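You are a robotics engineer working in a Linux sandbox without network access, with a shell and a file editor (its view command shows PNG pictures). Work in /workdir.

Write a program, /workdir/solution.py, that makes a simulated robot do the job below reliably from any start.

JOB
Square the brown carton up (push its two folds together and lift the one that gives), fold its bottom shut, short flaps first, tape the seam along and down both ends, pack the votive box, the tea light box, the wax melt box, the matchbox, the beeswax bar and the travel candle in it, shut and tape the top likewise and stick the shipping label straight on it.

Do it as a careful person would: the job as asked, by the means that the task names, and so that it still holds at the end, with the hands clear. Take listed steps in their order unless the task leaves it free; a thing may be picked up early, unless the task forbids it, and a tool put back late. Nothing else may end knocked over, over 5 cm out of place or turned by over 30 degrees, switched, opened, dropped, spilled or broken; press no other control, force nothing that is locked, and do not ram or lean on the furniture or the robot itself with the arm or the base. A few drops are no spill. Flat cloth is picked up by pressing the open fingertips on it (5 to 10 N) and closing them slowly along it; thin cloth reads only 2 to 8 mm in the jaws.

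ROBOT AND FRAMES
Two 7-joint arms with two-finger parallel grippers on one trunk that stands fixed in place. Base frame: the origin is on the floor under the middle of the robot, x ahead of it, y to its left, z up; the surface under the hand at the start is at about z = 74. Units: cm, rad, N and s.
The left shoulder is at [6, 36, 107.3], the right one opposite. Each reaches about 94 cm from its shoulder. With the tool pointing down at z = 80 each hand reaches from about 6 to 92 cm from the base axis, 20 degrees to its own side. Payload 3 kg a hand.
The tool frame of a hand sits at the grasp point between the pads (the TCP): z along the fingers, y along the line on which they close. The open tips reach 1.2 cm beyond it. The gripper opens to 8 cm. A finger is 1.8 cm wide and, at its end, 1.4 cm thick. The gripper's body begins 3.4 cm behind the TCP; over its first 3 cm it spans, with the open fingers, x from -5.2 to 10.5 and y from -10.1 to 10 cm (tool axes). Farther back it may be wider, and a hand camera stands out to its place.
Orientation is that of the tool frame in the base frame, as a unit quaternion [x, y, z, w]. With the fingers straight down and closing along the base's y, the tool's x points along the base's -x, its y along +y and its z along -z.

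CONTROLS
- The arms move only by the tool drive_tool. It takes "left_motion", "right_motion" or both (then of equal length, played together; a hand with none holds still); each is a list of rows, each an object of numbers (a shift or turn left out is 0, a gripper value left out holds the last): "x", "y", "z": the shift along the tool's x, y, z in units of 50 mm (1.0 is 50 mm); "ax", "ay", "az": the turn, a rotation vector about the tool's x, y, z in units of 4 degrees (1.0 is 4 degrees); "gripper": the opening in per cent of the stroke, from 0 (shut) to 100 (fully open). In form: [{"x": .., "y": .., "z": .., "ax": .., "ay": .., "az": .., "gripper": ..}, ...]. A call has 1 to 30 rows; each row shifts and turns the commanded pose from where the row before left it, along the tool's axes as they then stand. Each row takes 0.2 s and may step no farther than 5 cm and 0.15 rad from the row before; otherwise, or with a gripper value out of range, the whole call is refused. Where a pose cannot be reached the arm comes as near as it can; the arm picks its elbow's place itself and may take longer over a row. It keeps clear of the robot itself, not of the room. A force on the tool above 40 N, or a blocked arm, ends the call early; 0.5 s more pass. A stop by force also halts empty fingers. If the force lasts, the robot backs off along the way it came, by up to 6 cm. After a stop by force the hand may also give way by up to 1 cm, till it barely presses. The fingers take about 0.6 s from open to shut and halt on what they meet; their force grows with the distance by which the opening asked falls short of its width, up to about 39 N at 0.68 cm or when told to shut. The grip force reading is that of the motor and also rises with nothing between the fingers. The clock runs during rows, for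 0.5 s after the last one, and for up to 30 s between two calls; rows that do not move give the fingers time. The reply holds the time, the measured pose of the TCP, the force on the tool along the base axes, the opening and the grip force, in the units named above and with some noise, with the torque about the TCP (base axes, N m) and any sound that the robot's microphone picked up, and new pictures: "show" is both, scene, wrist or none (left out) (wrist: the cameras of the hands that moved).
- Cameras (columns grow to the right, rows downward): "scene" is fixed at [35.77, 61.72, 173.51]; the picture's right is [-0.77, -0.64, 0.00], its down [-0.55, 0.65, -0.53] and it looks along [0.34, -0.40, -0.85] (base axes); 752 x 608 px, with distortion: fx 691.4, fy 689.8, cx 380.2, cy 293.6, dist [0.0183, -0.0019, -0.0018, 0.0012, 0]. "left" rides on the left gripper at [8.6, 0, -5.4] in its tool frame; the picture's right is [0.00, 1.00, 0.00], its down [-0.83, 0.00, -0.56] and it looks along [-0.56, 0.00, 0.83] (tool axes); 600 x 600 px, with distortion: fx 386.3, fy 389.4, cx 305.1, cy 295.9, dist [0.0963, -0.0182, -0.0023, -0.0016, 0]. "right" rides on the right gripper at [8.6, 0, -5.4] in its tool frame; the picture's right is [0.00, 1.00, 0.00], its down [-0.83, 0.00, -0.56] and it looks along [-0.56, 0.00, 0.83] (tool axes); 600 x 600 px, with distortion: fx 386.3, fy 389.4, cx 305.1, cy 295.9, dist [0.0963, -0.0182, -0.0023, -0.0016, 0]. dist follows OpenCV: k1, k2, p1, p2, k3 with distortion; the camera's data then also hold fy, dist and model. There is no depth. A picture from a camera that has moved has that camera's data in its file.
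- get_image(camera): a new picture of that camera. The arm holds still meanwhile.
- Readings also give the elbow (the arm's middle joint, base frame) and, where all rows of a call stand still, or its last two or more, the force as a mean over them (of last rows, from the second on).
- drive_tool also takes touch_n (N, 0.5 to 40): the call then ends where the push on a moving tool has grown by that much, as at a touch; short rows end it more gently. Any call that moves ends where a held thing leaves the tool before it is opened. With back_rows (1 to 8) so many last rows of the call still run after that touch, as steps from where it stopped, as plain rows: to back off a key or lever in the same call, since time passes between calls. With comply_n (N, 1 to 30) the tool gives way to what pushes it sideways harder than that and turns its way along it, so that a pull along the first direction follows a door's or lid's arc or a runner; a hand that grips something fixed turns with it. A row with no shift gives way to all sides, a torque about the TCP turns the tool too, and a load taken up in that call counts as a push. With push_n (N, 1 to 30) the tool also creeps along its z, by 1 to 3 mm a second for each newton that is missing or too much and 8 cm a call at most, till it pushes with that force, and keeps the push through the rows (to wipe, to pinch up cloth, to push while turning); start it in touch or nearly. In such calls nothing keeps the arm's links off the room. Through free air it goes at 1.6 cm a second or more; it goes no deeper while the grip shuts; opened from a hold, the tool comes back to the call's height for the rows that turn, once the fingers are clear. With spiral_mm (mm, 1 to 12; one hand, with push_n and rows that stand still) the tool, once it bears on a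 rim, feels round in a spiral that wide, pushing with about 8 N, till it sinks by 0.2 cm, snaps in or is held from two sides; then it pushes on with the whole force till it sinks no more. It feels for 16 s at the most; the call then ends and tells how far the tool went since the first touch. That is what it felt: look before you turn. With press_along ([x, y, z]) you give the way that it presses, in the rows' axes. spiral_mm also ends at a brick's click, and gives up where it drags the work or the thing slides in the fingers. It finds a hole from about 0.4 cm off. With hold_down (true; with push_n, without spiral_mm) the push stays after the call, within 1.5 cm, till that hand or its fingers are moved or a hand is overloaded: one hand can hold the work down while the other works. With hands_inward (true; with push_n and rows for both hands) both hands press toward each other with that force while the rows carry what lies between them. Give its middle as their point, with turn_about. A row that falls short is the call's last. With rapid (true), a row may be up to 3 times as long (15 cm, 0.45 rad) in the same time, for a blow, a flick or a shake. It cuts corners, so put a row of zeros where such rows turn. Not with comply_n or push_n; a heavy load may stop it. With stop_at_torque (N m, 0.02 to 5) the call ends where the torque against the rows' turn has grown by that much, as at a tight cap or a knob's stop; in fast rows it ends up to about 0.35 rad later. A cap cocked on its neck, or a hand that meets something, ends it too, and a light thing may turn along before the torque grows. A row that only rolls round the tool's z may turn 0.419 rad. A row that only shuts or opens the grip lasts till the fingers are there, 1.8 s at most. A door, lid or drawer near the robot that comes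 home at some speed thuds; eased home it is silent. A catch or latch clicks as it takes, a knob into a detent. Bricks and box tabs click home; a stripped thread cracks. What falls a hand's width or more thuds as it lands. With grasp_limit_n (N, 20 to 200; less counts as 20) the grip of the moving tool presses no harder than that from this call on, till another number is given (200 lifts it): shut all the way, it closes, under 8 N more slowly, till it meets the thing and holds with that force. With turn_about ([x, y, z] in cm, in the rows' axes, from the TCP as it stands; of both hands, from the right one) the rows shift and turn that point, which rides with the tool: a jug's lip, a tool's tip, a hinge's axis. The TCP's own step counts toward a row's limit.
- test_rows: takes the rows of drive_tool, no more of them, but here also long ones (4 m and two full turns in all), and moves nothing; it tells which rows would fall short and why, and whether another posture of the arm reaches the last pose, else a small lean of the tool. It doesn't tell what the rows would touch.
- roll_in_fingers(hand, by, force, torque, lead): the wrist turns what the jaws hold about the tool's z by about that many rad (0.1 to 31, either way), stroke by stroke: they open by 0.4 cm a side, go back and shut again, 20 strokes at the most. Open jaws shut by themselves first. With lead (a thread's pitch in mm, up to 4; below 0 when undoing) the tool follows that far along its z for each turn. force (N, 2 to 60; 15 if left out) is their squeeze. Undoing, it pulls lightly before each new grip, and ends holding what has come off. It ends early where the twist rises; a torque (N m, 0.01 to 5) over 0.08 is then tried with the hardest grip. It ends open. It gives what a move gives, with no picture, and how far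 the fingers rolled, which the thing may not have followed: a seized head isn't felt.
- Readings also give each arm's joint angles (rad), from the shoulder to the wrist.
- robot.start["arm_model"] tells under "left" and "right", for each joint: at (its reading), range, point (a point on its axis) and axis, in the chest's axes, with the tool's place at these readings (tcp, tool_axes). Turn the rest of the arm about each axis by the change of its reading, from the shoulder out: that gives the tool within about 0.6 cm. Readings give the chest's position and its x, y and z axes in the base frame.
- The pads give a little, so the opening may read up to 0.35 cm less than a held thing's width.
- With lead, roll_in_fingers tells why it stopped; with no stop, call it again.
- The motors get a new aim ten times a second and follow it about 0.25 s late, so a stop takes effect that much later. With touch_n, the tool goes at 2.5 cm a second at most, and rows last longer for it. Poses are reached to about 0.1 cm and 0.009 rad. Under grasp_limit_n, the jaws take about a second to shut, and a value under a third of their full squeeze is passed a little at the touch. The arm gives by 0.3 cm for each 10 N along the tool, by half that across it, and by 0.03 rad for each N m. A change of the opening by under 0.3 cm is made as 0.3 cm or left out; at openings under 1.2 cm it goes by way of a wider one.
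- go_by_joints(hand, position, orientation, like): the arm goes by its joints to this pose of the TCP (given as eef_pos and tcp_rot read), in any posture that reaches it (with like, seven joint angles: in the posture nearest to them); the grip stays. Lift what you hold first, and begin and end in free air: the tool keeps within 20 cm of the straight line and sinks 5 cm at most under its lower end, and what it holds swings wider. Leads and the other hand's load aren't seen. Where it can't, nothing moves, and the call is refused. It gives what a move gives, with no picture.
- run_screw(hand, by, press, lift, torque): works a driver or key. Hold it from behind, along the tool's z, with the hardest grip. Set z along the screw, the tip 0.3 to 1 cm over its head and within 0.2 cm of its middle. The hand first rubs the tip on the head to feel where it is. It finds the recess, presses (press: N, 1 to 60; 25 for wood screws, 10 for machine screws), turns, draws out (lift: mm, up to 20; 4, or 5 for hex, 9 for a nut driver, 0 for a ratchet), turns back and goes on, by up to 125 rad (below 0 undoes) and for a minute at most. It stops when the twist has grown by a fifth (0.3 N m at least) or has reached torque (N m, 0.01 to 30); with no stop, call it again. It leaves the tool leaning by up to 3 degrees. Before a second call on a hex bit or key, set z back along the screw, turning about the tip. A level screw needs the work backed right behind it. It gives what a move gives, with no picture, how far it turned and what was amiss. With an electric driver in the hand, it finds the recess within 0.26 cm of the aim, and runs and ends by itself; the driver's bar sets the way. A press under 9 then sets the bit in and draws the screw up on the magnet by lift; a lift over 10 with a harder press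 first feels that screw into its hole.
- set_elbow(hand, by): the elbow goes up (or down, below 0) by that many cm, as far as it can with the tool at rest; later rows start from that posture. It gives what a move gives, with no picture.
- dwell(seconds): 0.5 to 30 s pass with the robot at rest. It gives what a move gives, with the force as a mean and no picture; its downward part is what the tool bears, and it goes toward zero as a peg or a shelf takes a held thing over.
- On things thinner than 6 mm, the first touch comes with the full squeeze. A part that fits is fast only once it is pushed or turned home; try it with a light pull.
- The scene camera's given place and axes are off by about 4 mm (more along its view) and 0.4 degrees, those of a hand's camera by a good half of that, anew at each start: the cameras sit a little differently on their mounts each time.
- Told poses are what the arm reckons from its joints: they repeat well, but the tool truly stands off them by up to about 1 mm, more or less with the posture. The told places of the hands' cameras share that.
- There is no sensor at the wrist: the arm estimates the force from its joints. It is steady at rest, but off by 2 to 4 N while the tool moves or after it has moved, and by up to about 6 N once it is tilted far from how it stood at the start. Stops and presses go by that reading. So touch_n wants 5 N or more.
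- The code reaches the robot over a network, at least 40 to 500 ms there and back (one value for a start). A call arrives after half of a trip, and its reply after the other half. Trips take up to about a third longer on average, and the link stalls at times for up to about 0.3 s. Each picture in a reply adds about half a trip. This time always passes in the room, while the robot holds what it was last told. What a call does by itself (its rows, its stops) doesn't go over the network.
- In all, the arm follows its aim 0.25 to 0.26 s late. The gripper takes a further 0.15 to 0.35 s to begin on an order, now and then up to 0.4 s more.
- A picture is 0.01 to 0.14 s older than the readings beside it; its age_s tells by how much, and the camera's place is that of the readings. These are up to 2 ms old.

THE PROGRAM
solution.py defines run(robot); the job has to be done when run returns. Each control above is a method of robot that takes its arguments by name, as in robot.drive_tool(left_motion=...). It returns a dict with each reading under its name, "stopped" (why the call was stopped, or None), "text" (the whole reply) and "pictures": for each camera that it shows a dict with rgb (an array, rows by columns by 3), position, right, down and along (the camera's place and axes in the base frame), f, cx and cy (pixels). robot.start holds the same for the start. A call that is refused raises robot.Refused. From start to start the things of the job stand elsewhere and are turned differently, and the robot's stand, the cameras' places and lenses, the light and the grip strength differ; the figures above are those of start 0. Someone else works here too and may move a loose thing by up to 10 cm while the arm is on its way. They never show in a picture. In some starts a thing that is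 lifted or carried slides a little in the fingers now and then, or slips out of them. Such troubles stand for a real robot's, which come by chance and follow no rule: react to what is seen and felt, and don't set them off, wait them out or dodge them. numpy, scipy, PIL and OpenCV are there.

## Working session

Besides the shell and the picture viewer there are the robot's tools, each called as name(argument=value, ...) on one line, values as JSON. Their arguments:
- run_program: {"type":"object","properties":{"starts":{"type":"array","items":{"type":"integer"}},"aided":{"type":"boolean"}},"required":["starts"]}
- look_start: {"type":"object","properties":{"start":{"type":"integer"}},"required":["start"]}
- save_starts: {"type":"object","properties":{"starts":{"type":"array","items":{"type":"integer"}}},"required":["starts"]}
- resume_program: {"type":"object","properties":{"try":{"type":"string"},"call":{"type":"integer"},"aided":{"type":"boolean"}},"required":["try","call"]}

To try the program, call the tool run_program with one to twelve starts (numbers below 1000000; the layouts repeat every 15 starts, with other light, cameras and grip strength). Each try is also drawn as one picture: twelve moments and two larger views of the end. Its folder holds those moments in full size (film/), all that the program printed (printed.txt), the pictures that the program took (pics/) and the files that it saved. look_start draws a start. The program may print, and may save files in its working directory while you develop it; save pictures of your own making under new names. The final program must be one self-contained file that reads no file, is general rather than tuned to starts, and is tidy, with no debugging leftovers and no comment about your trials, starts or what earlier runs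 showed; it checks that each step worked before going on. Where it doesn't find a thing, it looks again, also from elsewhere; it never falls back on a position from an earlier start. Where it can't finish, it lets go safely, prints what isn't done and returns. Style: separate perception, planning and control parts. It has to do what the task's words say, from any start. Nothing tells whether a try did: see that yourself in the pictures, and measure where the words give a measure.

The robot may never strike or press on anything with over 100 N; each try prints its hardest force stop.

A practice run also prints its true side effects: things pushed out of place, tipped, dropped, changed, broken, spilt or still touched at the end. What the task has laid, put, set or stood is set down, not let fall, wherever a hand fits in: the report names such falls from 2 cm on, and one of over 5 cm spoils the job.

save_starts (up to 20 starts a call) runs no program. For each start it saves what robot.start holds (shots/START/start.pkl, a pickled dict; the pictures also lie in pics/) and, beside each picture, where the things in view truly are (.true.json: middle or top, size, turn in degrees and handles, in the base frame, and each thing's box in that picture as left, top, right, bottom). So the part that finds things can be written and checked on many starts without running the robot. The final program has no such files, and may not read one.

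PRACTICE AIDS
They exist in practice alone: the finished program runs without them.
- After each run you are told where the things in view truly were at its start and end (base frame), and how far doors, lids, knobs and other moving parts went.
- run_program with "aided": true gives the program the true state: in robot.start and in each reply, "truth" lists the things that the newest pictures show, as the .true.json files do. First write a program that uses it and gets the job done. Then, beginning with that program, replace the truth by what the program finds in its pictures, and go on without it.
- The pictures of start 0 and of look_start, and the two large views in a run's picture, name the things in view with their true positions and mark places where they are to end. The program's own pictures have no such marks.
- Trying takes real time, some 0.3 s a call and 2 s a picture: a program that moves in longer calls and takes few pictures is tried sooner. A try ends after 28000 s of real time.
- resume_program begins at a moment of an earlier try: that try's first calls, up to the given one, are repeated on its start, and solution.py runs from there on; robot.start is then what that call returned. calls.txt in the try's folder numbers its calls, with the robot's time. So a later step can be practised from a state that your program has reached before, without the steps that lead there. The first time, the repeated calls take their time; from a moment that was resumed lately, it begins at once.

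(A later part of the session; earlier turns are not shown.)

View /workdir/dev/m.png

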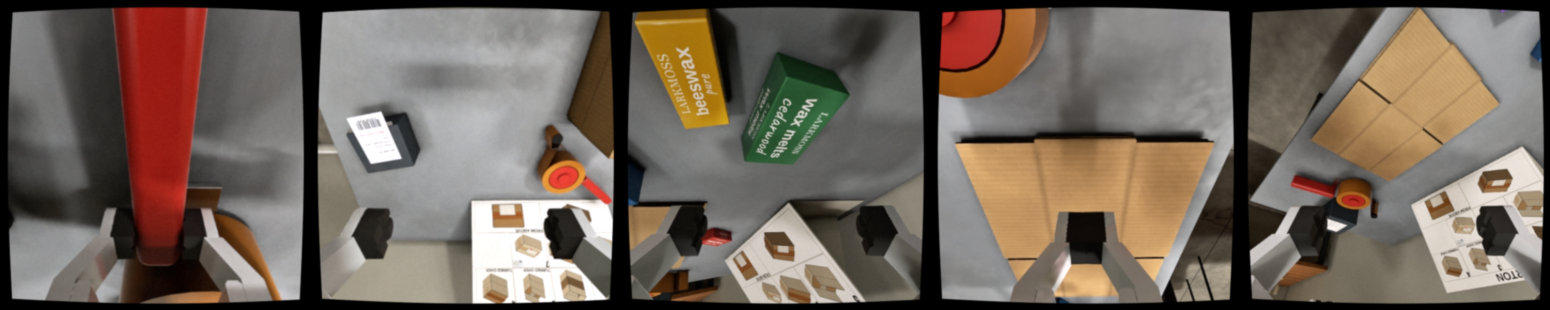

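```bash
cd /workdir; wc -l dev/*.py | tail -50; cat dev/a_core.py
```

```text
   267 dev/a_core.py
   325 dev/b_see.py
     9 dev/build.py
   345 dev/c_plan.py
    33 dev/clear.py
   259 dev/core.py
   597 dev/d_control.py
    64 dev/dbg.py
    68 dev/dbg2.py
   461 dev/e_job.py
     2 dev/ed.py
    48 dev/kin.py
    27 dev/layouts.py
   119 dev/lib.py
    47 dev/mock.py
     0 dev/mock_extra.py
    16 dev/mont.py
    14 dev/moves.py
    38 dev/stats.py
   493 dev/steps.py
   135 dev/steps_old.py
   493 dev/steps_v2.py
    17 dev/sum.py
    13 dev/t.py
    44 dev/tplan.py
    29 dev/tsee.py
    10 dev/tv.py
  3973 total
"""Set up, pack, tape and label a folding carton with two arms.

The file has five parts: geometry, perception, planning, control, and the job that ties them together.
Lengths are in cm, angles in degrees, forces in N.
"""
import contextlib
import math

import cv2
import numpy as np
from scipy.ndimage import map_coordinates
from scipy.optimize import least_squares
from scipy.spatial import cKDTree
from scipy.spatial.transform import Rotation

# ======================================================================================================================
# Geometry
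# ======================================================================================================================

X, Y, Z = np.eye(3)
LEFT, RIGHT = HANDS = "left", "right"
SIDE = {LEFT: 1, RIGHT: -1}
SHOULDER = {LEFT: np.array([6.0, 36.0, 107.3]), RIGHT: np.array([6.0, -36.0, 107.3])}
TABLE, TABLE_EDGE = 74.0, 53.0
TIP = 1.2


class Failed(Exception):
    """A step of the job could not be done."""


class Stopped(Failed):
    """A move ended early."""


def unit(v):
    v = np.asarray(v, float)
    return v / np.linalg.norm(v)


def rot(axis, degrees):
    return Rotation.from_rotvec(unit(axis) * math.radians(degrees)).as_matrix()


def sin(degrees):
    return math.sin(math.radians(degrees))


def cos(degrees):
    return math.cos(math.radians(degrees))


def heading(degrees):
    return np.array([cos(degrees), sin(degrees), 0.0])


def bearing(v):
    return math.degrees(math.atan2(v[1], v[0]))


def wrap(degrees, period=360.0):
    return (degrees + period / 2) % period - period / 2


def ramp(value, start, end):
    return float(np.clip((value - start) / (end - start), 0, 1))


def sweep(start, end, step):
    """Values after `start` up to `end`, no more than `step` apart."""
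    return np.linspace(start, end, max(math.ceil(abs(end - start) / step), 1) + 1)[1:]


def tool_axes(fingers, camera):
    """Tool frame with the fingers along one vector and the camera toward another."""
    z = unit(fingers)
    x = unit(camera - z * (z @ camera))
    return np.column_stack([x, np.cross(z, x), z])


def turn_between(a, b):
    return math.degrees(Rotation.from_matrix(a.T @ b).magnitude())


DOWN = tool_axes(-Z, -X)


class Pose:
    """A place p and an orientation R, optionally with a jaw opening."""

    def __init__(self, p, R, jaw=None):
        self.p, self.R, self.jaw = np.asarray(p, float), R, jaw

    @staticmethod
    def level(x, y, z, yaw):
        return Pose([x, y, z], rot(Z, yaw))

    @staticmethod
    def placing(local, point, R, jaw=None):
        """The pose that has orientation R and puts its own point `local` at `point`."""
        return Pose(np.asarray(point, float) - R @ np.asarray(local, float), R, jaw)

    @property
    def yaw(self):
        return bearing(self.R[:, 0])

    def at(self, *local):
        return self.p + self.R @ np.array(local, float)

    def carry(self, points):
        return self.p + points @ self.R.T

    def local(self, points):
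        return (np.asarray(points, float) - self.p) @ self.R

    def shifted(self, by):
        return Pose(self.p + by, self.R, self.jaw)

    def backed(self, distance):
        return self.shifted(-distance * self.R[:, 2])

    def at_height(self, z):
        return Pose([*self.p[:2], z], self.R, self.jaw)

    def turned(self, axis, degrees, about):
        Q = rot(axis, degrees)
        return Pose(about + Q @ (self.p - about), Q @ self.R, self.jaw)

    def opened(self, jaw):
        return Pose(self.p, self.R, jaw)

    def apart(self, other, lever=10.0):
        """How far a point `lever` from the origin may lie from its place under the other pose."""
        return np.linalg.norm(self.p - other.p) + lever * math.radians(turn_between(self.R, other.R))

    def __mul__(self, other):
        return Pose(self.p + self.R @ other.p, self.R @ other.R, other.jaw)

    def inverse(self):
        return Pose(-self.p @ self.R, self.R.T)


def between(a, b, share):
    spin = Rotation.from_matrix(a.R.T @ b.R).as_rotvec()
    return Pose(a.p + (b.p - a.p) * share, a.R @ Rotation.from_rotvec(spin * share).as_matrix(), b.jaw)


def box(low, high):
    return np.array([[x, y, z] for x in (low[0], high[0]) for y in (low[1], high[1]) for z in (low[2], high[2])], float)


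def drum(x, y, radius, low, high):
    return np.array([[x + radius * cos(a), y + radius * sin(a), z] for a in range(0, 360, 15) for z in (low, high)])


def cloud(parts):
    """Points about a centimetre apart all over the parts, which are boxes or drums."""
    points = [np.zeros((0, 3))]
    for part in parts:
        if len(part) == 8:
            edges = part[[4, 2, 1]] - part[0]
            shares = [np.linspace(0, 1, round(np.linalg.norm(edge)) + 1) for edge in edges]
            points.append(part[0] + np.stack(np.meshgrid(*shares), -1).reshape(-1, 3) @ edges)
        else:
            low, high = part[::2], part[1::2]
            points += [low + share * (high - low) for share in np.linspace(0, 1, 5)]
            points += [high + share * (high.mean(axis=0) - high) for share in (0.25, 0.5, 0.75)]
    return np.vstack(points)


def hand_boxes(jaw):
    """Lower and upper corners of the gripper's parts in the tool frame: body, motor, camera and fingers."""
    half = jaw / 2
    fingers = np.array([[-0.9, half, -2.4, 0.9, half + 1.4, TIP], [-1.05, half, -3.4, 1.05, half + 2.6, -1.6]])
    return np.vstack([[[-2.9, -10.2, -11, 2.9, 10.2, -3.4], [-5.2, -1.5, -8.2, -2.5, 1.5, -4.5], [7.6, -1.4, -8.4, 11.1, 1.4, -5.1]],
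                      fingers, fingers[:, [0, 4, 2, 3, 1, 5]] * [1, -1, 1, 1, -1, 1]]).reshape(-1, 2, 3)


# The carton: inner lengths of its walls, width of its flaps, thickness of its card.
LONG, SHORT, DEPTH, FLAP, CARD = 22.0, 16.0, 10.2, 8.0, 0.35
FAR_FLAP, LEFT_FLAP, NEAR_FLAP, RIGHT_FLAP = range(4)


def tube_parts(skew, upper, lower):
    """Walls and flaps of the carton around its middle, x along the long walls and z along the tube.

    `skew` is the angle between its walls; `upper` and `lower` are the angles of the flaps, 0 open and 90 shut.
    """
    long, short = LONG / 2 * X, SHORT / 2 * heading(skew)
    corners, parts = box((-1, 0, 0), (1, 1, CARD)), []
    for k, (middle, half) in enumerate(((long, short), (short, -long), (-long, -short), (-short, long))):
        inward, crease = np.cross(Z, unit(half)), DEPTH / 2 - (0.4 if k in (FAR_FLAP, NEAR_FLAP) else 0)
        parts.append(middle - crease * Z + corners @ [half, 2 * crease * Z, -inward])
        for up, angle in ((Z, upper[k]), (-Z, lower[k])):
            along, normal = cos(angle) * up + sin(angle) * inward, sin(angle) * up - cos(angle) * inward
            parts.append(middle + crease * up + corners @ [half - 0.15 * unit(half), FLAP * along, normal])
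    return parts


class LyingCarton:
    """The tube on its front wall: `hinge` is the middle of that wall's right crease, `axis` runs from bottom to top."""

    def __init__(self, x, y, yaw, skew):
        self.values, self.skew = [x, y, yaw, skew], skew
        self.hinge, self.axis, self.across = np.array([x, y, TABLE + CARD]), heading(yaw), heading(yaw + 90)

    def fold(self, skew):
        return self.hinge + SHORT * (sin(skew) * Z - cos(skew) * self.across)

    def shifted(self, by, skew=None):
        return LyingCarton(*(self.hinge + by)[:2], self.values[2], self.skew if skew is None else skew)

    @property
    def middle(self):
        return (self.hinge + self.fold(self.skew) + LONG * self.across) / 2

    def parts(self):
        frame = Pose(self.middle, np.column_stack([-self.across, Z, -self.axis]))
        return [frame.carry(part) for part in tube_parts(self.skew, [0] * 4, [0] * 4)]


class StandingCarton:
    """The tube on end, either on its open top flaps or on its shut bottom; x runs along the seam, away from the robot."""

    def __init__(self, upright, x, y, yaw, skew, *flaps):
        self.upright, self.values, self.skew, self.flaps = upright, [x, y, yaw, skew, *flaps], skew, np.array(flaps)
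        self.rim = Pose.level(x, y, TABLE + DEPTH + (0 if upright else FLAP), yaw)
        self.top, self.floor = self.rim.shifted(CARD * Z), self.rim.at_height(TABLE + 0.4)

    def with_flaps(self, short, long):
        return StandingCarton(self.upright, *self.values[:4], short, long, short, long)

    def parts(self):
        frame = self.rim.shifted(-DEPTH / 2 * Z)
        return [frame.carry(part) for part in tube_parts(self.skew, self.flaps, [90 * self.upright] * 4)]


TEA, VOTIVE, CANDLE = "tea light box", "votive box", "travel candle"
WAX, MATCHES, BEESWAX = "wax melt box", "matchbox", "beeswax bar"
SIZE = {TEA: (8.2, 4.2, 3.4), VOTIVE: (4.8, 4.8, 4.2), CANDLE: (5.5, 5.5, 3.7),
        WAX: (8.5, 5.0, 2.8), MATCHES: (5.8, 3.8, 1.8), BEESWAX: (6.6, 3.0, 2.2)}


def good_shape(name):
    """A good in its own frame: origin under its middle, x along it."""
    length, width, height = SIZE[name]
    if name == CANDLE:
        return drum(0, 0, width / 2, 0, height)
    return box((-length / 2, -width / 2, 0), (length / 2, width / 2, height))


# The tape gun lies on its side; its x runs from the handle to the roller.
GUN_LEVEL, ROLLER, ROLLER_RADIUS = TABLE + 2.9, np.array([14.2, -5.1, 0.0]), 1.15
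GUN_HANDLE, GUN_ROLL = box((-15.3, -2.8, -1.6), (-2.3, -0.6, 1.6)), drum(3.8, 0.9, 5.3, -2.4, 2.4)
GUN_PARTS = [GUN_HANDLE, GUN_ROLL, box((8, -6.3, -2.9), (15.4, -1.5, 2.9))]
GUN_GRASP = Pose(np.array([-4.2, -1.7, 1.3]) - ROLLER, DOWN)


def gun_grip(seat):
    """The hand in the frame of the roller, off its proper grasp by a shift and a turn about the line between the pads."""
    return Pose(GUN_GRASP.p + seat[:3], rot(Y, seat[3]) @ GUN_GRASP.R)


# The label lies on its feeder; its x runs from the free end to the feeder.
LABEL_LEVEL, LABEL_LENGTH, LABEL_WIDTH = TABLE + 7.5, 11.4, 7.6
LABEL = box((-LABEL_LENGTH / 2, -LABEL_WIDTH / 2, -0.02), (LABEL_LENGTH / 2, LABEL_WIDTH / 2, 0))
FEEDER = box((-3.3, -6, -7.5), (8.5, 6, 0))
```

```bash
cd /workdir; sed -n 1,420p dev/d_control.py
```

```text
from c_plan import *  #D
from b_see import reported_pose  #D
from dbg2 import *  #D


# ======================================================================================================================
# Control: pose-level moves on top of the robot's controls, and the skills that are made of them
# ======================================================================================================================

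class Arms:
    """Both hands. `aim` is the pose that each was last told, from which the next rows start."""

    def __init__(self, robot):
        self.robot, self.reply, self.sounds = robot, robot.start, []
        self.aim = {hand: self.pose(hand) for hand in HANDS}

    def call(self, control, **arguments):
        """Call a control of the robot and note what the microphone picked up."""
        try:
            reply = getattr(self.robot, control)(**arguments)
        except self.robot.Refused as why:
            raise Stopped(f"{control} was refused: {why}") from why
        finally:  #D
            count(control)  #D
        for line in reply["text"].splitlines():
            if line.startswith("heard:"):
                self.sounds += line[len("heard:"):].replace(",", " ").split()
        return reply

    def pose(self, hand):
        return reported_pose(self.reply, hand)

    def force(self, hand):
        return np.array(self.reply[hand + "_force"], float)

    def torque(self, hand):
        return np.array(self.reply[hand + "_torque"], float)

    def jaw(self, hand):
        return self.reply[hand + "_gripper_width"]

    def heard(self):
        """The sounds since this was last asked."""
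        sounds, self.sounds = self.sounds, []
        return sounds

    def picture(self, hand):
        """A new picture, together with the latest readings."""
        return {**self.reply, **self.call("get_image", camera=hand)}

    def forget_aim(self, hand):
        self.aim[hand] = self.pose(hand)

    def _rows(self, hand, poses):
        rows, last = [], self.aim[hand]
        for pose in poses:
            shift = last.local(pose.p) / 5
            spin = Rotation.from_matrix(last.R.T @ pose.R).as_rotvec() / math.radians(4)
            row = dict(zip(("x", "y", "z", "ax", "ay", "az"), map(float, np.r_[shift, spin])))
            if pose.jaw is not None:
                row["gripper"] = float(np.clip(pose.jaw * 12.5, 0, 100))
            rows.append(row)
            last = pose
        return rows

    def _fill(self, ways, step, turn):
        """Subdivide the hands' waypoints alike, so that no row is longer than asked."""
        filled, last = {hand: [] for hand in ways}, dict(self.aim)
        for k in range(max(map(len, ways.values()))):
            goal = {hand: way[min(k, len(way) - 1)] for hand, way in ways.items()}
            rows = max(math.ceil(max(np.linalg.norm(goal[h].p - last[h].p) / step,
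                                     turn_between(last[h].R, goal[h].R) / turn, 1) - 1e-6) for h in ways)
            for hand in ways:
                filled[hand] += [between(last[hand], goal[hand], (i + 1) / rows) for i in range(rows)]
            last = goal
        return filled

    def follow(self, ways, step=4.0, turn=7.5, **options):
        """Drive each hand through its waypoints; gives why that ended early, or None."""
        ways = self._fill(ways, step, turn)
        for first in range(0, max(map(len, ways.values())), 30):
            part = {hand: way[first:first + 30] for hand, way in ways.items()}
            self.reply = self.call("drive_tool", **{h + "_motion": self._rows(h, w) for h, w in part.items()}, **options)
            why = self.reply["stopped"] or next((line for line in self.reply["text"].splitlines() if "out of reach" in line), None)
            for hand, way in part.items():
                self.aim[hand] = self.pose(hand) if why or "push_n" in options else way[-1].opened(None)
            if why:
                note(self, why)  #D
                return why
        return None

    def drive(self, ways, **options):
        """As follow, where an early end is a failure."""
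        why = self.follow(ways, **options)
        if why:
            raise Stopped(why)

    def move(self, hand, *poses, **options):
        self.drive({hand: list(poses)}, **options)

    def shift(self, hand, by, **options):
        self.move(hand, self.aim[hand].shifted(by), **options)

    def press(self, hand, poses, force, toward, **options):
        """Follow the poses while pushing in a base-frame direction."""
        along = [float(v) for v in self.aim[hand].R.T @ unit(toward)]
        self.move(hand, *poses, push_n=force, press_along=along, **options)

    def travel(self, ways, **options):
        """A move through free air that ends exactly at its goals."""
        self.drive(ways, **options)
        for hand in ways:
            self.forget_aim(hand)
        off = {hand: way[-1:] for hand, way in ways.items() if way[-1].apart(self.aim[hand]) > 0.2}
        if off:
            self.drive(off)
        for hand, way in ways.items():
            if way[-1].apart(self.pose(hand)) > 1:
                self.forget_aim(hand)
                raise Stopped(f"the {hand} hand does not reach {np.round(way[-1].p)}")

    def swing(self, ways, **options):
        """As travel, with the wrists turning toward the first waypoints the way that they can."""
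        self.travel({hand: swing_over(hand, self.aim[hand], way[0]) + way[1:] for hand, way in ways.items()}, **options)

    def reaches(self, hand, poses):
        """Whether the arm could go through these poses from its present posture."""
        return "fall short" not in self.call("test_rows", **{hand + "_motion": self._rows(hand, poses)})["text"]

    def _go_by_joints(self, hand, pose, posture):
        try:
            self.reply = self.call("go_by_joints", hand=hand, position=pose.p.tolist(),
                                   orientation=Rotation.from_matrix(pose.R).as_quat().tolist(), like=np.radians(posture).tolist())
        except Stopped as why:
            note(self, why)  #D
            return self.swing({hand: [pose]})
        self.forget_aim(hand)
        if self.reply["stopped"]:
            raise Stopped(self.reply["stopped"])

    def jump(self, hand, pose, posture=None):
        """Take the empty hand through high, free air to a pose, and the arm to a posture: a plain one if none is given.

        A twisted arm swings wide as it unwinds, so it does that on its own side.
        """
        if posture is None and np.degrees(np.abs(self.reply[hand + "_joint angles"]))[[2, 4]].max() > 75:
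            say("~", end="")  #D
            self.follow({hand: [Pose(PARK[hand].p, self.aim[hand].R)]})
            self._go_by_joints(hand, PARK[hand], plain_posture(hand, PARK[hand]))
        self._go_by_joints(hand, pose, posture or plain_posture(hand, pose))
        if pose.jaw is not None and abs(self.jaw(hand) - pose.jaw) > 0.5:
            self.set_jaw(hand, pose.jaw)

    def set_jaw(self, hand, width, **options):
        self.follow({hand: [self.aim[hand].opened(width)]}, **options)

    def rise(self, height, hands=HANDS):
        """Lift the hands that are below that height, and draw them in a little if they are stretched out."""
        ways = {}
        for hand in hands:
            if self.aim[hand].p[2] < height - 1:
                goal = self.aim[hand].at_height(height)
                ways[hand] = [goal.shifted(max(0, 3 - spare_reach(hand, goal)) * unit(SHOULDER[hand] - goal.p))]
        why = ways and self.follow(ways)
        if why and self.reply["stopped"]:
            raise Stopped(why)


def drag_flat_carton(arms, carton, by):
    """Slide the flat carton under the open fingertips of the left hand."""
    pose = Pose(carton.middle * [1, 1, 0] + (TABLE + 1.3 + TIP) * Z, tool_axes(-Z, -carton.axis), 8)
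    arms.swing({LEFT: [pose.shifted(15 * Z), pose.shifted(0.5 * Z)]})
    arms.press(LEFT, [arms.aim[LEFT]] * 8, 14, -Z)
    arms.press(LEFT, [arms.aim[LEFT].shifted(by)], 14, -Z, step=0.5)
    arms.shift(LEFT, 3 * Z, step=1)


def open_folds(arms, carton, fingers, by):
    """Push the folds together, lift the right one, slide the carton `by`, and take its walls up to square."""
    axis, across = carton.axis, carton.across

    def raise_fold(start, end, force):
        way = [arms.aim[RIGHT].shifted(carton.fold(skew) - carton.fold(start)) for skew in sweep(start, end, 2)]
        arms.press(RIGHT, way, force, across)
        if (arms.aim[RIGHT].p - way[-1].p) @ across > 3.5:
            raise Failed("the fold slipped off the fingers")

    def at_fold(skew):
        lane = (fingers[RIGHT].p - carton.hinge) @ axis
        return Pose(carton.fold(skew) + by + lane * axis - across + (0.6 - ramp(skew, 50, 80)) * Z, fingers[RIGHT].R)

    arms.travel({hand: [pose.shifted(3 * Z)] for hand, pose in fingers.items()})
    arms.drive({hand: [pose] for hand, pose in fingers.items()}, step=1)
    arms.drive({LEFT: [fingers[LEFT].shifted(-0.3 * across)], RIGHT: [fingers[RIGHT].shifted(1.3 * across)]}, step=0.5)
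    skew = carton.skew
    if skew < 6:
        arms.press(RIGHT, [arms.aim[RIGHT]] * 12, 29, across)
        arms.press(RIGHT, [arms.aim[RIGHT].shifted(2 * Z)], 29, across, step=0.15)
        skew = 8.5
    raise_fold(skew, max(skew + 2, 22), 16)
    raise_fold(max(skew + 2, 22), 46, 9)
    arms.shift(LEFT, 0.3 * Z, step=0.2)
    arms.drive({hand: [arms.aim[hand].shifted(by)] for hand in HANDS}, step=1)
    upright = arms.aim[LEFT]
    arms.move(LEFT, *[upright.turned(axis, -tilt, upright.at(-0.9, 0, TIP)).shifted(max(0, 1.8 * sin(tilt) - 0.25) * Z - 1.2 * sin(tilt) * across)
                      for tilt in sweep(0, 28, 4)])
    arms.move(RIGHT, *map(at_fold, sweep(50, 92, 2)))
    arms.move(RIGHT, *map(at_fold, sweep(92, 46, 3)))
    arms.drive({LEFT: [arms.aim[LEFT].shifted(2 * across + 6 * Z)], RIGHT: [arms.aim[RIGHT].shifted(6 * Z - 3 * across)]}, step=2)


def set_creases(arms, carton, lane, confirm):
    """Take the raised fold far over to the left, so that the walls spring back to square."""
    across, brace = carton.across, brace_pose(carton).shifted(lane * carton.axis)
    carton = carton.shifted(lane * carton.axis - 0.2 * across)

    def arc(start, end, sink):
        return [hook_pose(carton, skew, sink) for skew in sweep(start, end, 2.5)]

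    def pressed(start, end, force):
        off = arms.aim[RIGHT].p - hook_pose(carton, start).p
        arms.press(RIGHT, [pose.shifted(off) for pose in arc(start, end, 0)], force, -Z)

    hook = hook_pose(carton, carton.skew, 0.4)
    arms.swing({LEFT: [brace.shifted(22 * Z + 3 * across), brace.shifted(8 * Z + 2 * across)],
                RIGHT: [hook.shifted(14 * Z - 3 * across), hook.shifted(8 * Z - 3 * across)]})
    confirm()
    arms.drive({LEFT: [brace.shifted(0.3 * Z + 1.5 * across)], RIGHT: [hook.shifted(2 * Z - 1.8 * across)]}, step=2)
    arms.move(LEFT, brace, step=0.4)
    arms.move(RIGHT, hook.shifted(-1.8 * across), hook.shifted(-0.3 * across), step=0.5)
    arms.move(RIGHT, *arc(carton.skew, max(carton.skew + 2, 60), 0.1), *arc(max(carton.skew + 2, 60), 78, 0.1))
    arms.press(RIGHT, [arms.aim[RIGHT]] * 6, 22, -Z)
    arms.shift(LEFT, 2.0 * across + 0.3 * Z, step=0.5)
    pressed(78, 94, 22)
    summit = arms.aim[RIGHT].p[2] + SHORT * (1 - sin(94))
    arms.move(LEFT, *[arms.aim[LEFT].shifted(by) for by in (2 * across + 6 * Z, 12 * across + 14 * Z, 24 * across + 26 * Z - 6 * X)])
    # Unbraced, the carton may slide under the push; how far the fold has sunk tells how far it has really gone over.
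    for _ in range(5):
        pressed(94, 100, 22)
        sunk = summit - arms.aim[RIGHT].p[2]
        say(f"sunk{sunk:.2f}")  #D
        if sunk > 0.3:
            break
    else:
        raise Failed("the carton slides instead of folding over")
    skew = min(90 + math.degrees(math.acos(1 - sunk / SHORT)), 118)
    say(f"slid{(arms.aim[RIGHT].p - hook_pose(carton, skew).p) @ across:.1f},{(arms.aim[RIGHT].p - hook_pose(carton, skew).p)[2]:.1f}")  #D
    carton = carton.shifted((arms.aim[RIGHT].p - hook_pose(carton, skew).p) @ across * across)
    arms.move(RIGHT, *arc(skew, 120, 0.1), *arc(120, 137, 0))
    arms.move(RIGHT, *arc(137, 110, 0), *arc(110, 95, -0.2))
    arms.shift(RIGHT, Z - 2 * across, step=0.4)
    arms.shift(RIGHT, 5 * Z)


def stand_up(arms, carton, station, confirm):
    """Pinch the upper bottom flap of the lying tube, let the tube hang from it, and stand it on its top flaps."""
    axis, across, e1, e2 = carton.axis, carton.across, station.R[:, 0], station.R[:, 1]
    crease = carton.fold(carton.skew) + LONG / 2 * across + CARD / 2 * Z - DEPTH / 2 * axis
    pinch = Pose(crease - (FLAP - 1.8) * axis, tool_axes(axis, -across), 5)
    arms.swing({RIGHT: [pinch.shifted(14 * Z - 9 * axis), pinch.shifted(-6 * axis)]})
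    confirm()
    arms.move(RIGHT, pinch, step=1.5)
    arms.set_jaw(RIGHT, 0)
    arms.shift(RIGHT, 16 * Z, step=2)
    crease = station.at(-SHORT / 2 * cos(carton.skew), -SHORT / 2, FLAP + DEPTH)
    stood = Pose(crease + (FLAP - 1.8) * Z - CARD / 2 * e2, tool_axes(-Z, -e1))
    hanging = stood.turned(e1, 3, crease)
    arms.move(RIGHT, Pose(arms.aim[RIGHT].p, tool_axes(-Z, -across)), hanging.shifted(7.5 * Z), step=2, turn=6)
    arms.move(RIGHT, hanging.shifted(0.1 * Z), stood, step=0.8, turn=3)
    arms.set_jaw(RIGHT, 4)
    arms.shift(RIGHT, 8 * Z)


def fold_short_flaps(arms, carton, confirm):
    """Bend both short flaps far in, so that they stay nearly shut."""
    rim, (e1, e2, _) = carton.rim, carton.rim.R.T
    first = {LEFT: carton.flaps[FAR_FLAP] - 18, RIGHT: carton.flaps[NEAR_FLAP] - 18}

    def touch(hand, angle):
        end, tilt, yaw = (1, 14 * ramp(angle, 20, 90) - 2, 35) if hand == LEFT else (-1, 38, 30)
        R = rot(e2, end * tilt) @ tool_axes(-Z, end * (cos(yaw) * e2 + sin(yaw) * e1))
        return on_flap(rim.at(end * LONG / 2, -end * 0.8, -0.4), -end * e1, R, max(angle, first[hand]), 5.4 - ramp(angle, 10, 70))

    ready, start = {hand: touch(hand, first[hand]) for hand in HANDS}, min(first.values())
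    aside = {LEFT: 18 * e2 - 3 * e1, RIGHT: -18 * e2}
    arms.swing({hand: [pose.shifted(8 * Z + aside[hand]), pose.shifted(6 * Z)] for hand, pose in ready.items()})
    confirm()
    arms.drive({hand: [pose] for hand, pose in ready.items()}, step=2)
    arms.drive({hand: [touch(hand, angle) for angle in (*sweep(start, 135, 5), *sweep(135, 55, 6))] for hand in HANDS})
    arms.drive({LEFT: [arms.aim[LEFT].shifted(12 * Z - 2 * e1)], RIGHT: [arms.aim[RIGHT].shifted(12 * Z - 12 * e1)]})


def shut_long_flaps(arms, carton, confirm):
    """Shut the long flaps and leave the left hand holding both down.

    They would jam on the corners of the short flaps, so the left hand keeps those flat till the right flap is over them.
    """
    rim, (e1, e2, _) = carton.rim, carton.rim.R.T
    left, right = carton.flaps[[LEFT_FLAP, RIGHT_FLAP]]
    hold = Pose.placing([0, 0, TIP], rim.at(0, 3.6, -0.3), rot(e1, -4) @ tool_axes(-Z, e2), 8)
    pinch = Pose(rim.at(-LONG / 2 + 0.7, -SHORT / 2 - CARD / 2, 6), tool_axes(e1, Z))

    def rolled(angle):
        return pinch.turned(e1, -angle, rim.at(0, -SHORT / 2, 0))

    def straddle(angle, reach=4.2):
        out = -(reach if angle > 0 else FLAP) * sin(angle)
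        touch = rim.at(-2, SHORT / 2 + CARD * cos(angle) + out, reach * cos(angle) + CARD * sin(angle))
        return Pose.placing([0, 0, TIP], touch - 4 * e2, rot(e2, 18) @ tool_axes(-Z, -e1), 8)

    first = rolled(right).opened(4.5)
    arms.swing({LEFT: [hold.shifted(15 * Z)], RIGHT: [first.shifted(-9 * e1 + 10 * Z - 6 * e2), first.shifted(-7 * e1 + 3 * Z)]})
    confirm()
    if max(left, right) < 22:
        arms.move(LEFT, hold.shifted(4 * Z), hold, step=1.5)
    arms.move(RIGHT, first.shifted(-5 * e1), first, step=2)
    arms.set_jaw(RIGHT, 0)
    arms.move(RIGHT, *map(rolled, sweep(right, 50, 5)))
    ready = straddle(left).shifted(1.8 * e2)
    arms.move(LEFT, hold.shifted(12 * Z), ready.shifted(8 * Z))
    arms.move(RIGHT, *map(rolled, sweep(50, 73, 5)))
    arms.move(LEFT, ready, step=2)
    arms.move(LEFT, *map(straddle, sweep(left - 5, 72, 5)))
    arms.set_jaw(RIGHT, 1.6)
    arms.shift(RIGHT, -6 * e1, step=1.5)
    arms.move(LEFT, *map(straddle, (78, 85, 90)))
    level = Pose(arms.aim[RIGHT].p - 12 * e2 + 4 * Z, pinch.R)
    arms.move(RIGHT, level, Pose(level.p + 4 * e1 - 12 * e2 + 6 * Z, rot(e2, -40) @ tool_axes(-Z, -e2)))
    leaning = arms.aim[LEFT]
    arms.press(LEFT, [leaning.turned(e2, tilt - 18, leaning.at(0, 0, TIP)).shifted(0.9 * (abs(sin(tilt)) - sin(18)) * Z)
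                      for tilt in sweep(18, -29, 4)], 12, -Z)
    arms.press(LEFT, [arms.aim[LEFT]] * 8, 25, -Z, hold_down=True)


def hold_seam(arms, top):
    """Hold down long flaps that already lie shut."""
    e1, e2, _ = top.R.T
    hold = Pose.placing([0, 0, TIP], top.at(-2, 0, 0.2), rot(e2, -29) @ tool_axes(-Z, -e1), 8)
    arms.swing({LEFT: [hold.shifted(15 * Z), hold.shifted(3 * Z)]})
    arms.move(LEFT, hold, step=0.7)
    arms.press(LEFT, [arms.aim[LEFT]] * 8, 25, -Z, hold_down=True)


def hold_left_flap(arms, top):
    """Take the left hand off the seam and hold the carton down beside it."""
    e1, e2, _ = top.R.T
    side = Pose.placing([0.9, 0, TIP], top.at(0, 6.3, 0), rot(e1, -35) @ tool_axes(-Z, e2), 8)
    lifted = arms.aim[LEFT].shifted(4 * Z)
    arms.move(LEFT, lifted, step=0.7)
    arms.travel({LEFT: [lifted.shifted(14 * e2 + 2 * Z), side.shifted(10 * e2 + 6 * Z), side.shifted(3 * Z)]})
    arms.move(LEFT, side.shifted(0.2 * Z), step=0.7)
    arms.press(LEFT, [arms.aim[LEFT]] * 8, 22, -Z, hold_down=True)


class Taping:
    """One strip from the gun in the right hand: up the far wall, along the seam toward the robot, down the near wall.

    The gun rips as tape pays out and snaps as it is cut. It twists in the jaws if pressed hard, so its pressure is
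    set by how far the hand is told into the card, and it passes both corners with room to spare.
    """

    END, TAIL = LONG / 2 + CARD, 5.0

    def __init__(self, arms, top):
        self.arms, self.top, self.grip, self.handle = arms, top, GUN_GRASP, arms.jaw(RIGHT)
        self.e1, self.e2 = top.R[:, 0], top.R[:, 1]
        self.attached = False

    def gun(self, along, height, slope):
        return gun_frame(self.top.at(along, 0, height), -self.e1, slope) * self.grip

    def roller(self):
        return self.top.local((self.arms.pose(RIGHT) * self.grip.inverse()).p)

    def roll(self, *stations, **options):
        """Take the roller through places (along, height, slope); gives whether tape paid out on the way."""
        self.arms.move(RIGHT, *[self.gun(*station) for station in stations], **options)
        return self.listen()

    def listen(self):
        tlog(self, "")  #D
        sounds = [sound for sound in self.arms.heard() if sound in ("rip", "snap")]
        self.attached = sounds[-1] == "rip" if sounds else self.attached
        if abs(self.arms.jaw(RIGHT) - self.handle) > 0.3:
            raise Failed("the gun has turned in the fingers")
        return "rip" in sounds

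    def approach(self):
        """Carry the gun low from its place to the far wall."""
        arms, start = self.arms, self.gun(self.END + ROLLER_RADIUS + 2.5, -self.TAIL - 0.2, 87)
        low = carried_low(start, self.grip)
        arms.move(RIGHT, *gun_turn(arms.aim[RIGHT], start.R, self.grip), step=2.5, turn=5)
        arms.travel({RIGHT: [beside(self.top, low), low, start]}, step=2.5)

    def lay(self):
        self.up_far_wall()
        self.along_seam()
        self.down_near_wall()
        self.cut()

    def up_far_wall(self):
        arms, wall, low = self.arms, self.END + ROLLER_RADIUS, -self.TAIL - 0.2
        self.roll((wall + 1.2, low, 87), step=0.7)
        free = arms.torque(RIGHT) @ self.e2
        for along in sweep(wall + 1.2, wall - 2.4, 0.3):
            if self.roll((along, low, 87)) or free - arms.torque(RIGHT) @ self.e2 > 0.3:
                break
        else:
            raise Failed("the roller does not meet the far wall")
        say("|touch")  #D
        for bite in (1.0, 1.5, 2.0):
            self.roll((along - bite, low + 0.3 * bite, 87), step=0.3)
            if self.attached:
                break
        if not self.roll((along - bite, ROLLER_RADIUS + 0.8, 87), step=0.5):
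            raise Failed("no tape was laid on the far wall")

    def along_seam(self):
        say("|top")  #D
        self.roll((self.END - 0.7, ROLLER_RADIUS + 0.8, 87), (self.END - 0.9, ROLLER_RADIUS - 0.3, 87), step=0.4)
```

```bash
cd /workdir; sed -n 420,600p dev/d_control.py
```

```text
        self.roll((self.END - 0.7, ROLLER_RADIUS + 0.8, 87), (self.END - 0.9, ROLLER_RADIUS - 0.3, 87), step=0.4)
        for along, slope in ((self.END - 1.2, 87), (self.END - 2.0, 88), (5, 95)):
            self.roll((along, self.roller()[2] - 0.3, slope), step=0.6)
        # The roller now bears on the top, whose height is known: that tells where the handle really sits in the jaws.
        self.grip = self.grip.shifted((ROLLER_RADIUS - 0.05 - self.roller()[2]) * X)
        hold_left_flap(self.arms, self.top)
        height = ROLLER_RADIUS - 0.4
        if not self.roll((0, height, 80), (-5, height, 80), (1 - self.END, height, 70), step=0.6):
            raise Failed("no tape was laid along the seam")

    def down_near_wall(self):
        say("|near")  #D
        arms, clear, height = self.arms, -self.END - ROLLER_RADIUS - 1.0, ROLLER_RADIUS - 0.2
        self.roll((-self.END - 0.4, height, 68), (clear, height, 65), step=0.4)
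        self.roll(*[(clear, 0.2, slope) for slope in sweep(65, 0, 5)], (clear, -0.5, 0))
        arms.press(RIGHT, [arms.aim[RIGHT].shifted(-0.7 * Z)], 8, self.e1, step=0.07)
        self.listen()
        if self.roller()[2] > -0.6:
            raise Failed("the roller is caught on the near corner")
        arms.shift(RIGHT, (-self.TAIL - self.roller()[2]) * Z, step=0.5)
        if not self.listen():
            raise Failed("no tape was laid on the near wall")

    def cut(self):
        """Tip the gun about its roller till the blade crosses the taut tape."""
        say("|cut")  #D
        arms = self.arms
        axle = (arms.aim[RIGHT] * self.grip.inverse()).p
        for turn in (30, 10, 10, 5, 5, 5, 5, 5):
            if not self.attached:
                break
            arms.move(RIGHT, *[arms.aim[RIGHT].turned(self.e2, angle, axle).shifted(-angle / 200 * Z) for angle in sweep(0, turn, 3)])
            self.listen()
        if self.attached:
            raise Failed("the tape was not cut")
        arms.shift(RIGHT, -4 * self.e1, step=0.8)
        arms.forget_aim(RIGHT)


def take_gun(arms, grasp):
    arms.move(RIGHT, grasp.shifted(4 * Z), grasp, step=1.5)
    arms.set_jaw(RIGHT, 0)
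    if not 1.7 < arms.jaw(RIGHT) < 2.7:
        raise Failed("the fingers did not close on the gun's handle")


def return_gun(arms, place, grip, top):
    """Carry the gun round the right side of the carton to just over its place."""
    way = gun_turn(gun_grasp(place, grip), arms.aim[RIGHT].R, grip)
    arms.travel({RIGHT: [beside(top, arms.aim[RIGHT].shifted(Z)), *way[::-1]]}, step=2.5, turn=5)


def lay_gun_down(arms, grasp):
    arms.move(RIGHT, grasp.shifted(2.5 * Z), step=1)
    arms.follow({RIGHT: [grasp.shifted(-0.3 * Z)]}, step=0.3, touch_n=10)
    say(f"gun{arms.pose(RIGHT).p[2] - grasp.p[2]:.1f}")  #D
    arms.set_jaw(RIGHT, 6)
    arms.shift(RIGHT, 8 * Z)


def turn_over(arms, carton, station, confirm):
    """Clamp the long walls and roll the carton onto its taped bottom.

    Fingertips hold only where they lie nearly flat on the wall; a hand that is pitched down more merely backs it.
    """
    depth, half = 8.4, SHORT / 2 + CARD
    start, end = carton.top.shifted(-(depth + 0.15) * Z), station.shifted((depth - 0.1) * Z)

    def hands(axle, roll, left_pitch, right_pitch, play=-0.6):
        e1, e2, upper = axle.R[:, 0], axle.R[:, 1], 0.9 * Z
        left, right = tool_axes(-e2, Z), rot(e2, roll) @ tool_axes(e2, -Z)
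        return {hand: Pose.placing(upper @ R + [0, 0, TIP], axle.p + SIDE[hand] * (half + play) * e2 + upper, rot(e1, SIDE[hand] * pitch) @ R, jaw)
                for hand, R, pitch, jaw in ((LEFT, left, left_pitch, 0), (RIGHT, right, right_pitch, 8))}

    def ways(*stages):
        return {hand: [hands(*stage)[hand] for stage in stages] for hand in HANDS}

    for hand in HANDS:
        arms.jump(hand, Pose(start.at(-2, 23 * SIDE[hand], 24), tool_axes(-Z, SIDE[hand] * Y)))
    arms.travel({hand: [pose.shifted(14 * Z), pose.shifted(5 * Z)] for hand, pose in hands(start, 0, 8, 42, 4).items()})
    confirm()
    arms.travel(ways((start, 0, 8, 42, 3)))
    arms.drive(ways((start, 0, 8, 42)), step=0.5)
    up, over = start.at_height(TABLE + 23), end.at_height(TABLE + 23)
    arms.drive(ways((up, 0, 8, 42)), step=1.5)
    arms.drive(ways(*[(up, 0, 8, pitch) for pitch in sweep(42, 0, 4)], *[(up, 0, pitch, 0) for pitch in sweep(8, 25, 4)]))
    arms.drive(ways(*[(between(up, over, roll / 180), roll, 25, 0) for roll in sweep(0, 180, 5)], (over, 180, 25, 4), (over, 180, 25, 9)))
    arms.drive(ways((end.shifted(2 * Z), 180, 25, 9)), step=1.5)
    arms.drive(ways((end, 180, 25, 9)), step=0.4)
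    arms.drive(ways((end, 180, 25, 9, 3)), step=0.6)
    arms.drive(ways((end.shifted(26 * Z), 180, 25, 25, 12)))


def flare_long_flaps(arms, carton, confirm):
    """Bend the long flaps far out, so that they stay clear of the hand that packs."""
    rim, (e1, e2, _) = carton.rim, carton.rim.R.T
    first = {LEFT: -carton.flaps[LEFT_FLAP] - 10, RIGHT: -carton.flaps[RIGHT_FLAP] - 10}

    def touch(hand, bend):
        side = SIDE[hand]
        R = rot(e1, -side * 15) @ tool_axes(-Z, side * e2)
        return on_flap(rim.at(0, side * (SHORT / 2 + CARD), 0), side * e2, R, max(bend, first[hand]), 6)

    ready = {hand: touch(hand, first[hand]) for hand in HANDS}
    arms.swing({hand: [pose.shifted(12 * Z + 8 * SIDE[hand] * e2), pose.shifted(5 * Z)] for hand, pose in ready.items()})
    confirm()
    arms.drive({hand: [pose] for hand, pose in ready.items()}, step=1.5)
    arms.drive({hand: [touch(hand, bend) for bend in (*sweep(min(first.values()), 115, 5), *sweep(115, 50, 6))] for hand in HANDS})
    arms.drive({hand: [arms.aim[hand].shifted(10 * Z)] for hand in HANDS})


def holds(arms, name):
    return arms.jaw(LEFT) > min(SIZE[name]) - 0.5


def grasp_good(arms, name, grasp):
    """Close on the good from the hover, and lift it off the table."""
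    arms.move(LEFT, grasp.backed(5), step=1.5)
    why = arms.follow({LEFT: [grasp]}, step=0.5, touch_n=10)
    if why and arms.aim[LEFT].apart(grasp, 3) > 0.7:
        raise Stopped(why)
    arms.set_jaw(LEFT, 0, grasp_limit_n=20)
    if not holds(arms, name) or arms.jaw(LEFT) > grasp.jaw - 0.5:
        raise Failed(f"the fingers did not close on the {name}")
    arms.shift(LEFT, 3 * Z + unit(SHOULDER[LEFT] - grasp.p), step=1)


def set_down(arms, name, goal, feel=True):
    """Lower the held good till it bears on what is under it, and let it go."""
    arms.travel({LEFT: [goal.shifted(2.5 * Z)]}, step=2)
    if not holds(arms, name):
        raise Failed(f"the {name} slipped out of the fingers")
    if not arms.follow({LEFT: [goal.shifted(0.5 * Z)]}, step=0.4, touch_n=10) and feel:
        arms.follow({LEFT: [goal.shifted(-0.8 * Z)]}, step=0.12, touch_n=7)
    say(f"{name[:3]}{arms.pose(LEFT).p[2] - goal.p[2]:.1f}")  #D
    arms.set_jaw(LEFT, arms.jaw(LEFT) + 1.5)


def push_aside(arms, floor):
    """Push the box just set down to the right wall, where the hand has no room to set it."""
    R = arms.aim[LEFT].R
    start, end = Pose(floor.at(0, 5.0, 4.2), R), Pose(floor.at(0, 1.2, 4.2), R)
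    arms.shift(LEFT, 3.7 * Z, step=1)
    arms.move(LEFT, start.shifted(2.5 * Z).opened(0), start, step=1)
    arms.move(LEFT, end, step=0.5)
    arms.shift(LEFT, floor.R[:, 1] + Z, step=1)


def take_label(arms, label):
    """Pinch the label's free end and peel it off the feeder."""
    forward, pinch = label.R[:, 0], label_pinch(label)
    arms.travel({RIGHT: [pinch.shifted(-5 * forward - 0.5 * Z)]})
    arms.move(RIGHT, pinch.shifted(-0.5 * Z), pinch, step=1)
    arms.set_jaw(RIGHT, 0)
    rep(arms, "label")  #D
    arms.shift(RIGHT, -2 * forward + 2 * Z, step=0.4)
    arms.shift(RIGHT, -5 * forward + 14 * Z, step=1)


def stick_label(arms, place):
    """Set the label's far end on the carton, lay it down toward the robot, and slide the finger out from under it."""
    e1, first = place.R[:, 0], laying_pose(place, 58)
    arms.travel({RIGHT: [first.shifted(6 * Z), first.shifted(Z)]}, step=2.5)
    arms.move(RIGHT, first, step=0.4)
    arms.move(RIGHT, *[laying_pose(place, slope) for slope in sweep(58, 14.5, 3)])
    arms.move(RIGHT, *[arms.aim[RIGHT].shifted(0.25 * Z).opened(1.6)] * 2)
    arms.shift(RIGHT, -4.5 * e1, step=0.3)
    arms.shift(RIGHT, -3 * e1 + 8 * Z, step=1)


def smooth_label(arms, label):
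    """Stroke the label down from end to end with the shut fingertips."""
    e1 = label.R[:, 0]
    start = Pose.placing([0.9, 0, TIP], label.at(LABEL_LENGTH / 2 - 1.5, -1, 0), rot(e1, 20) @ label_axes(e1, 90), 0)
    arms.travel({RIGHT: [start.shifted(8 * Z), start.shifted(0.6 * Z)]})
    arms.press(RIGHT, [arms.aim[RIGHT]] * 6, 8, -Z)
    arms.press(RIGHT, [arms.aim[RIGHT].shifted((3 - LABEL_LENGTH) * e1)], 8, -Z, step=0.4)
    arms.shift(RIGHT, 6 * Z, step=1.5)
```

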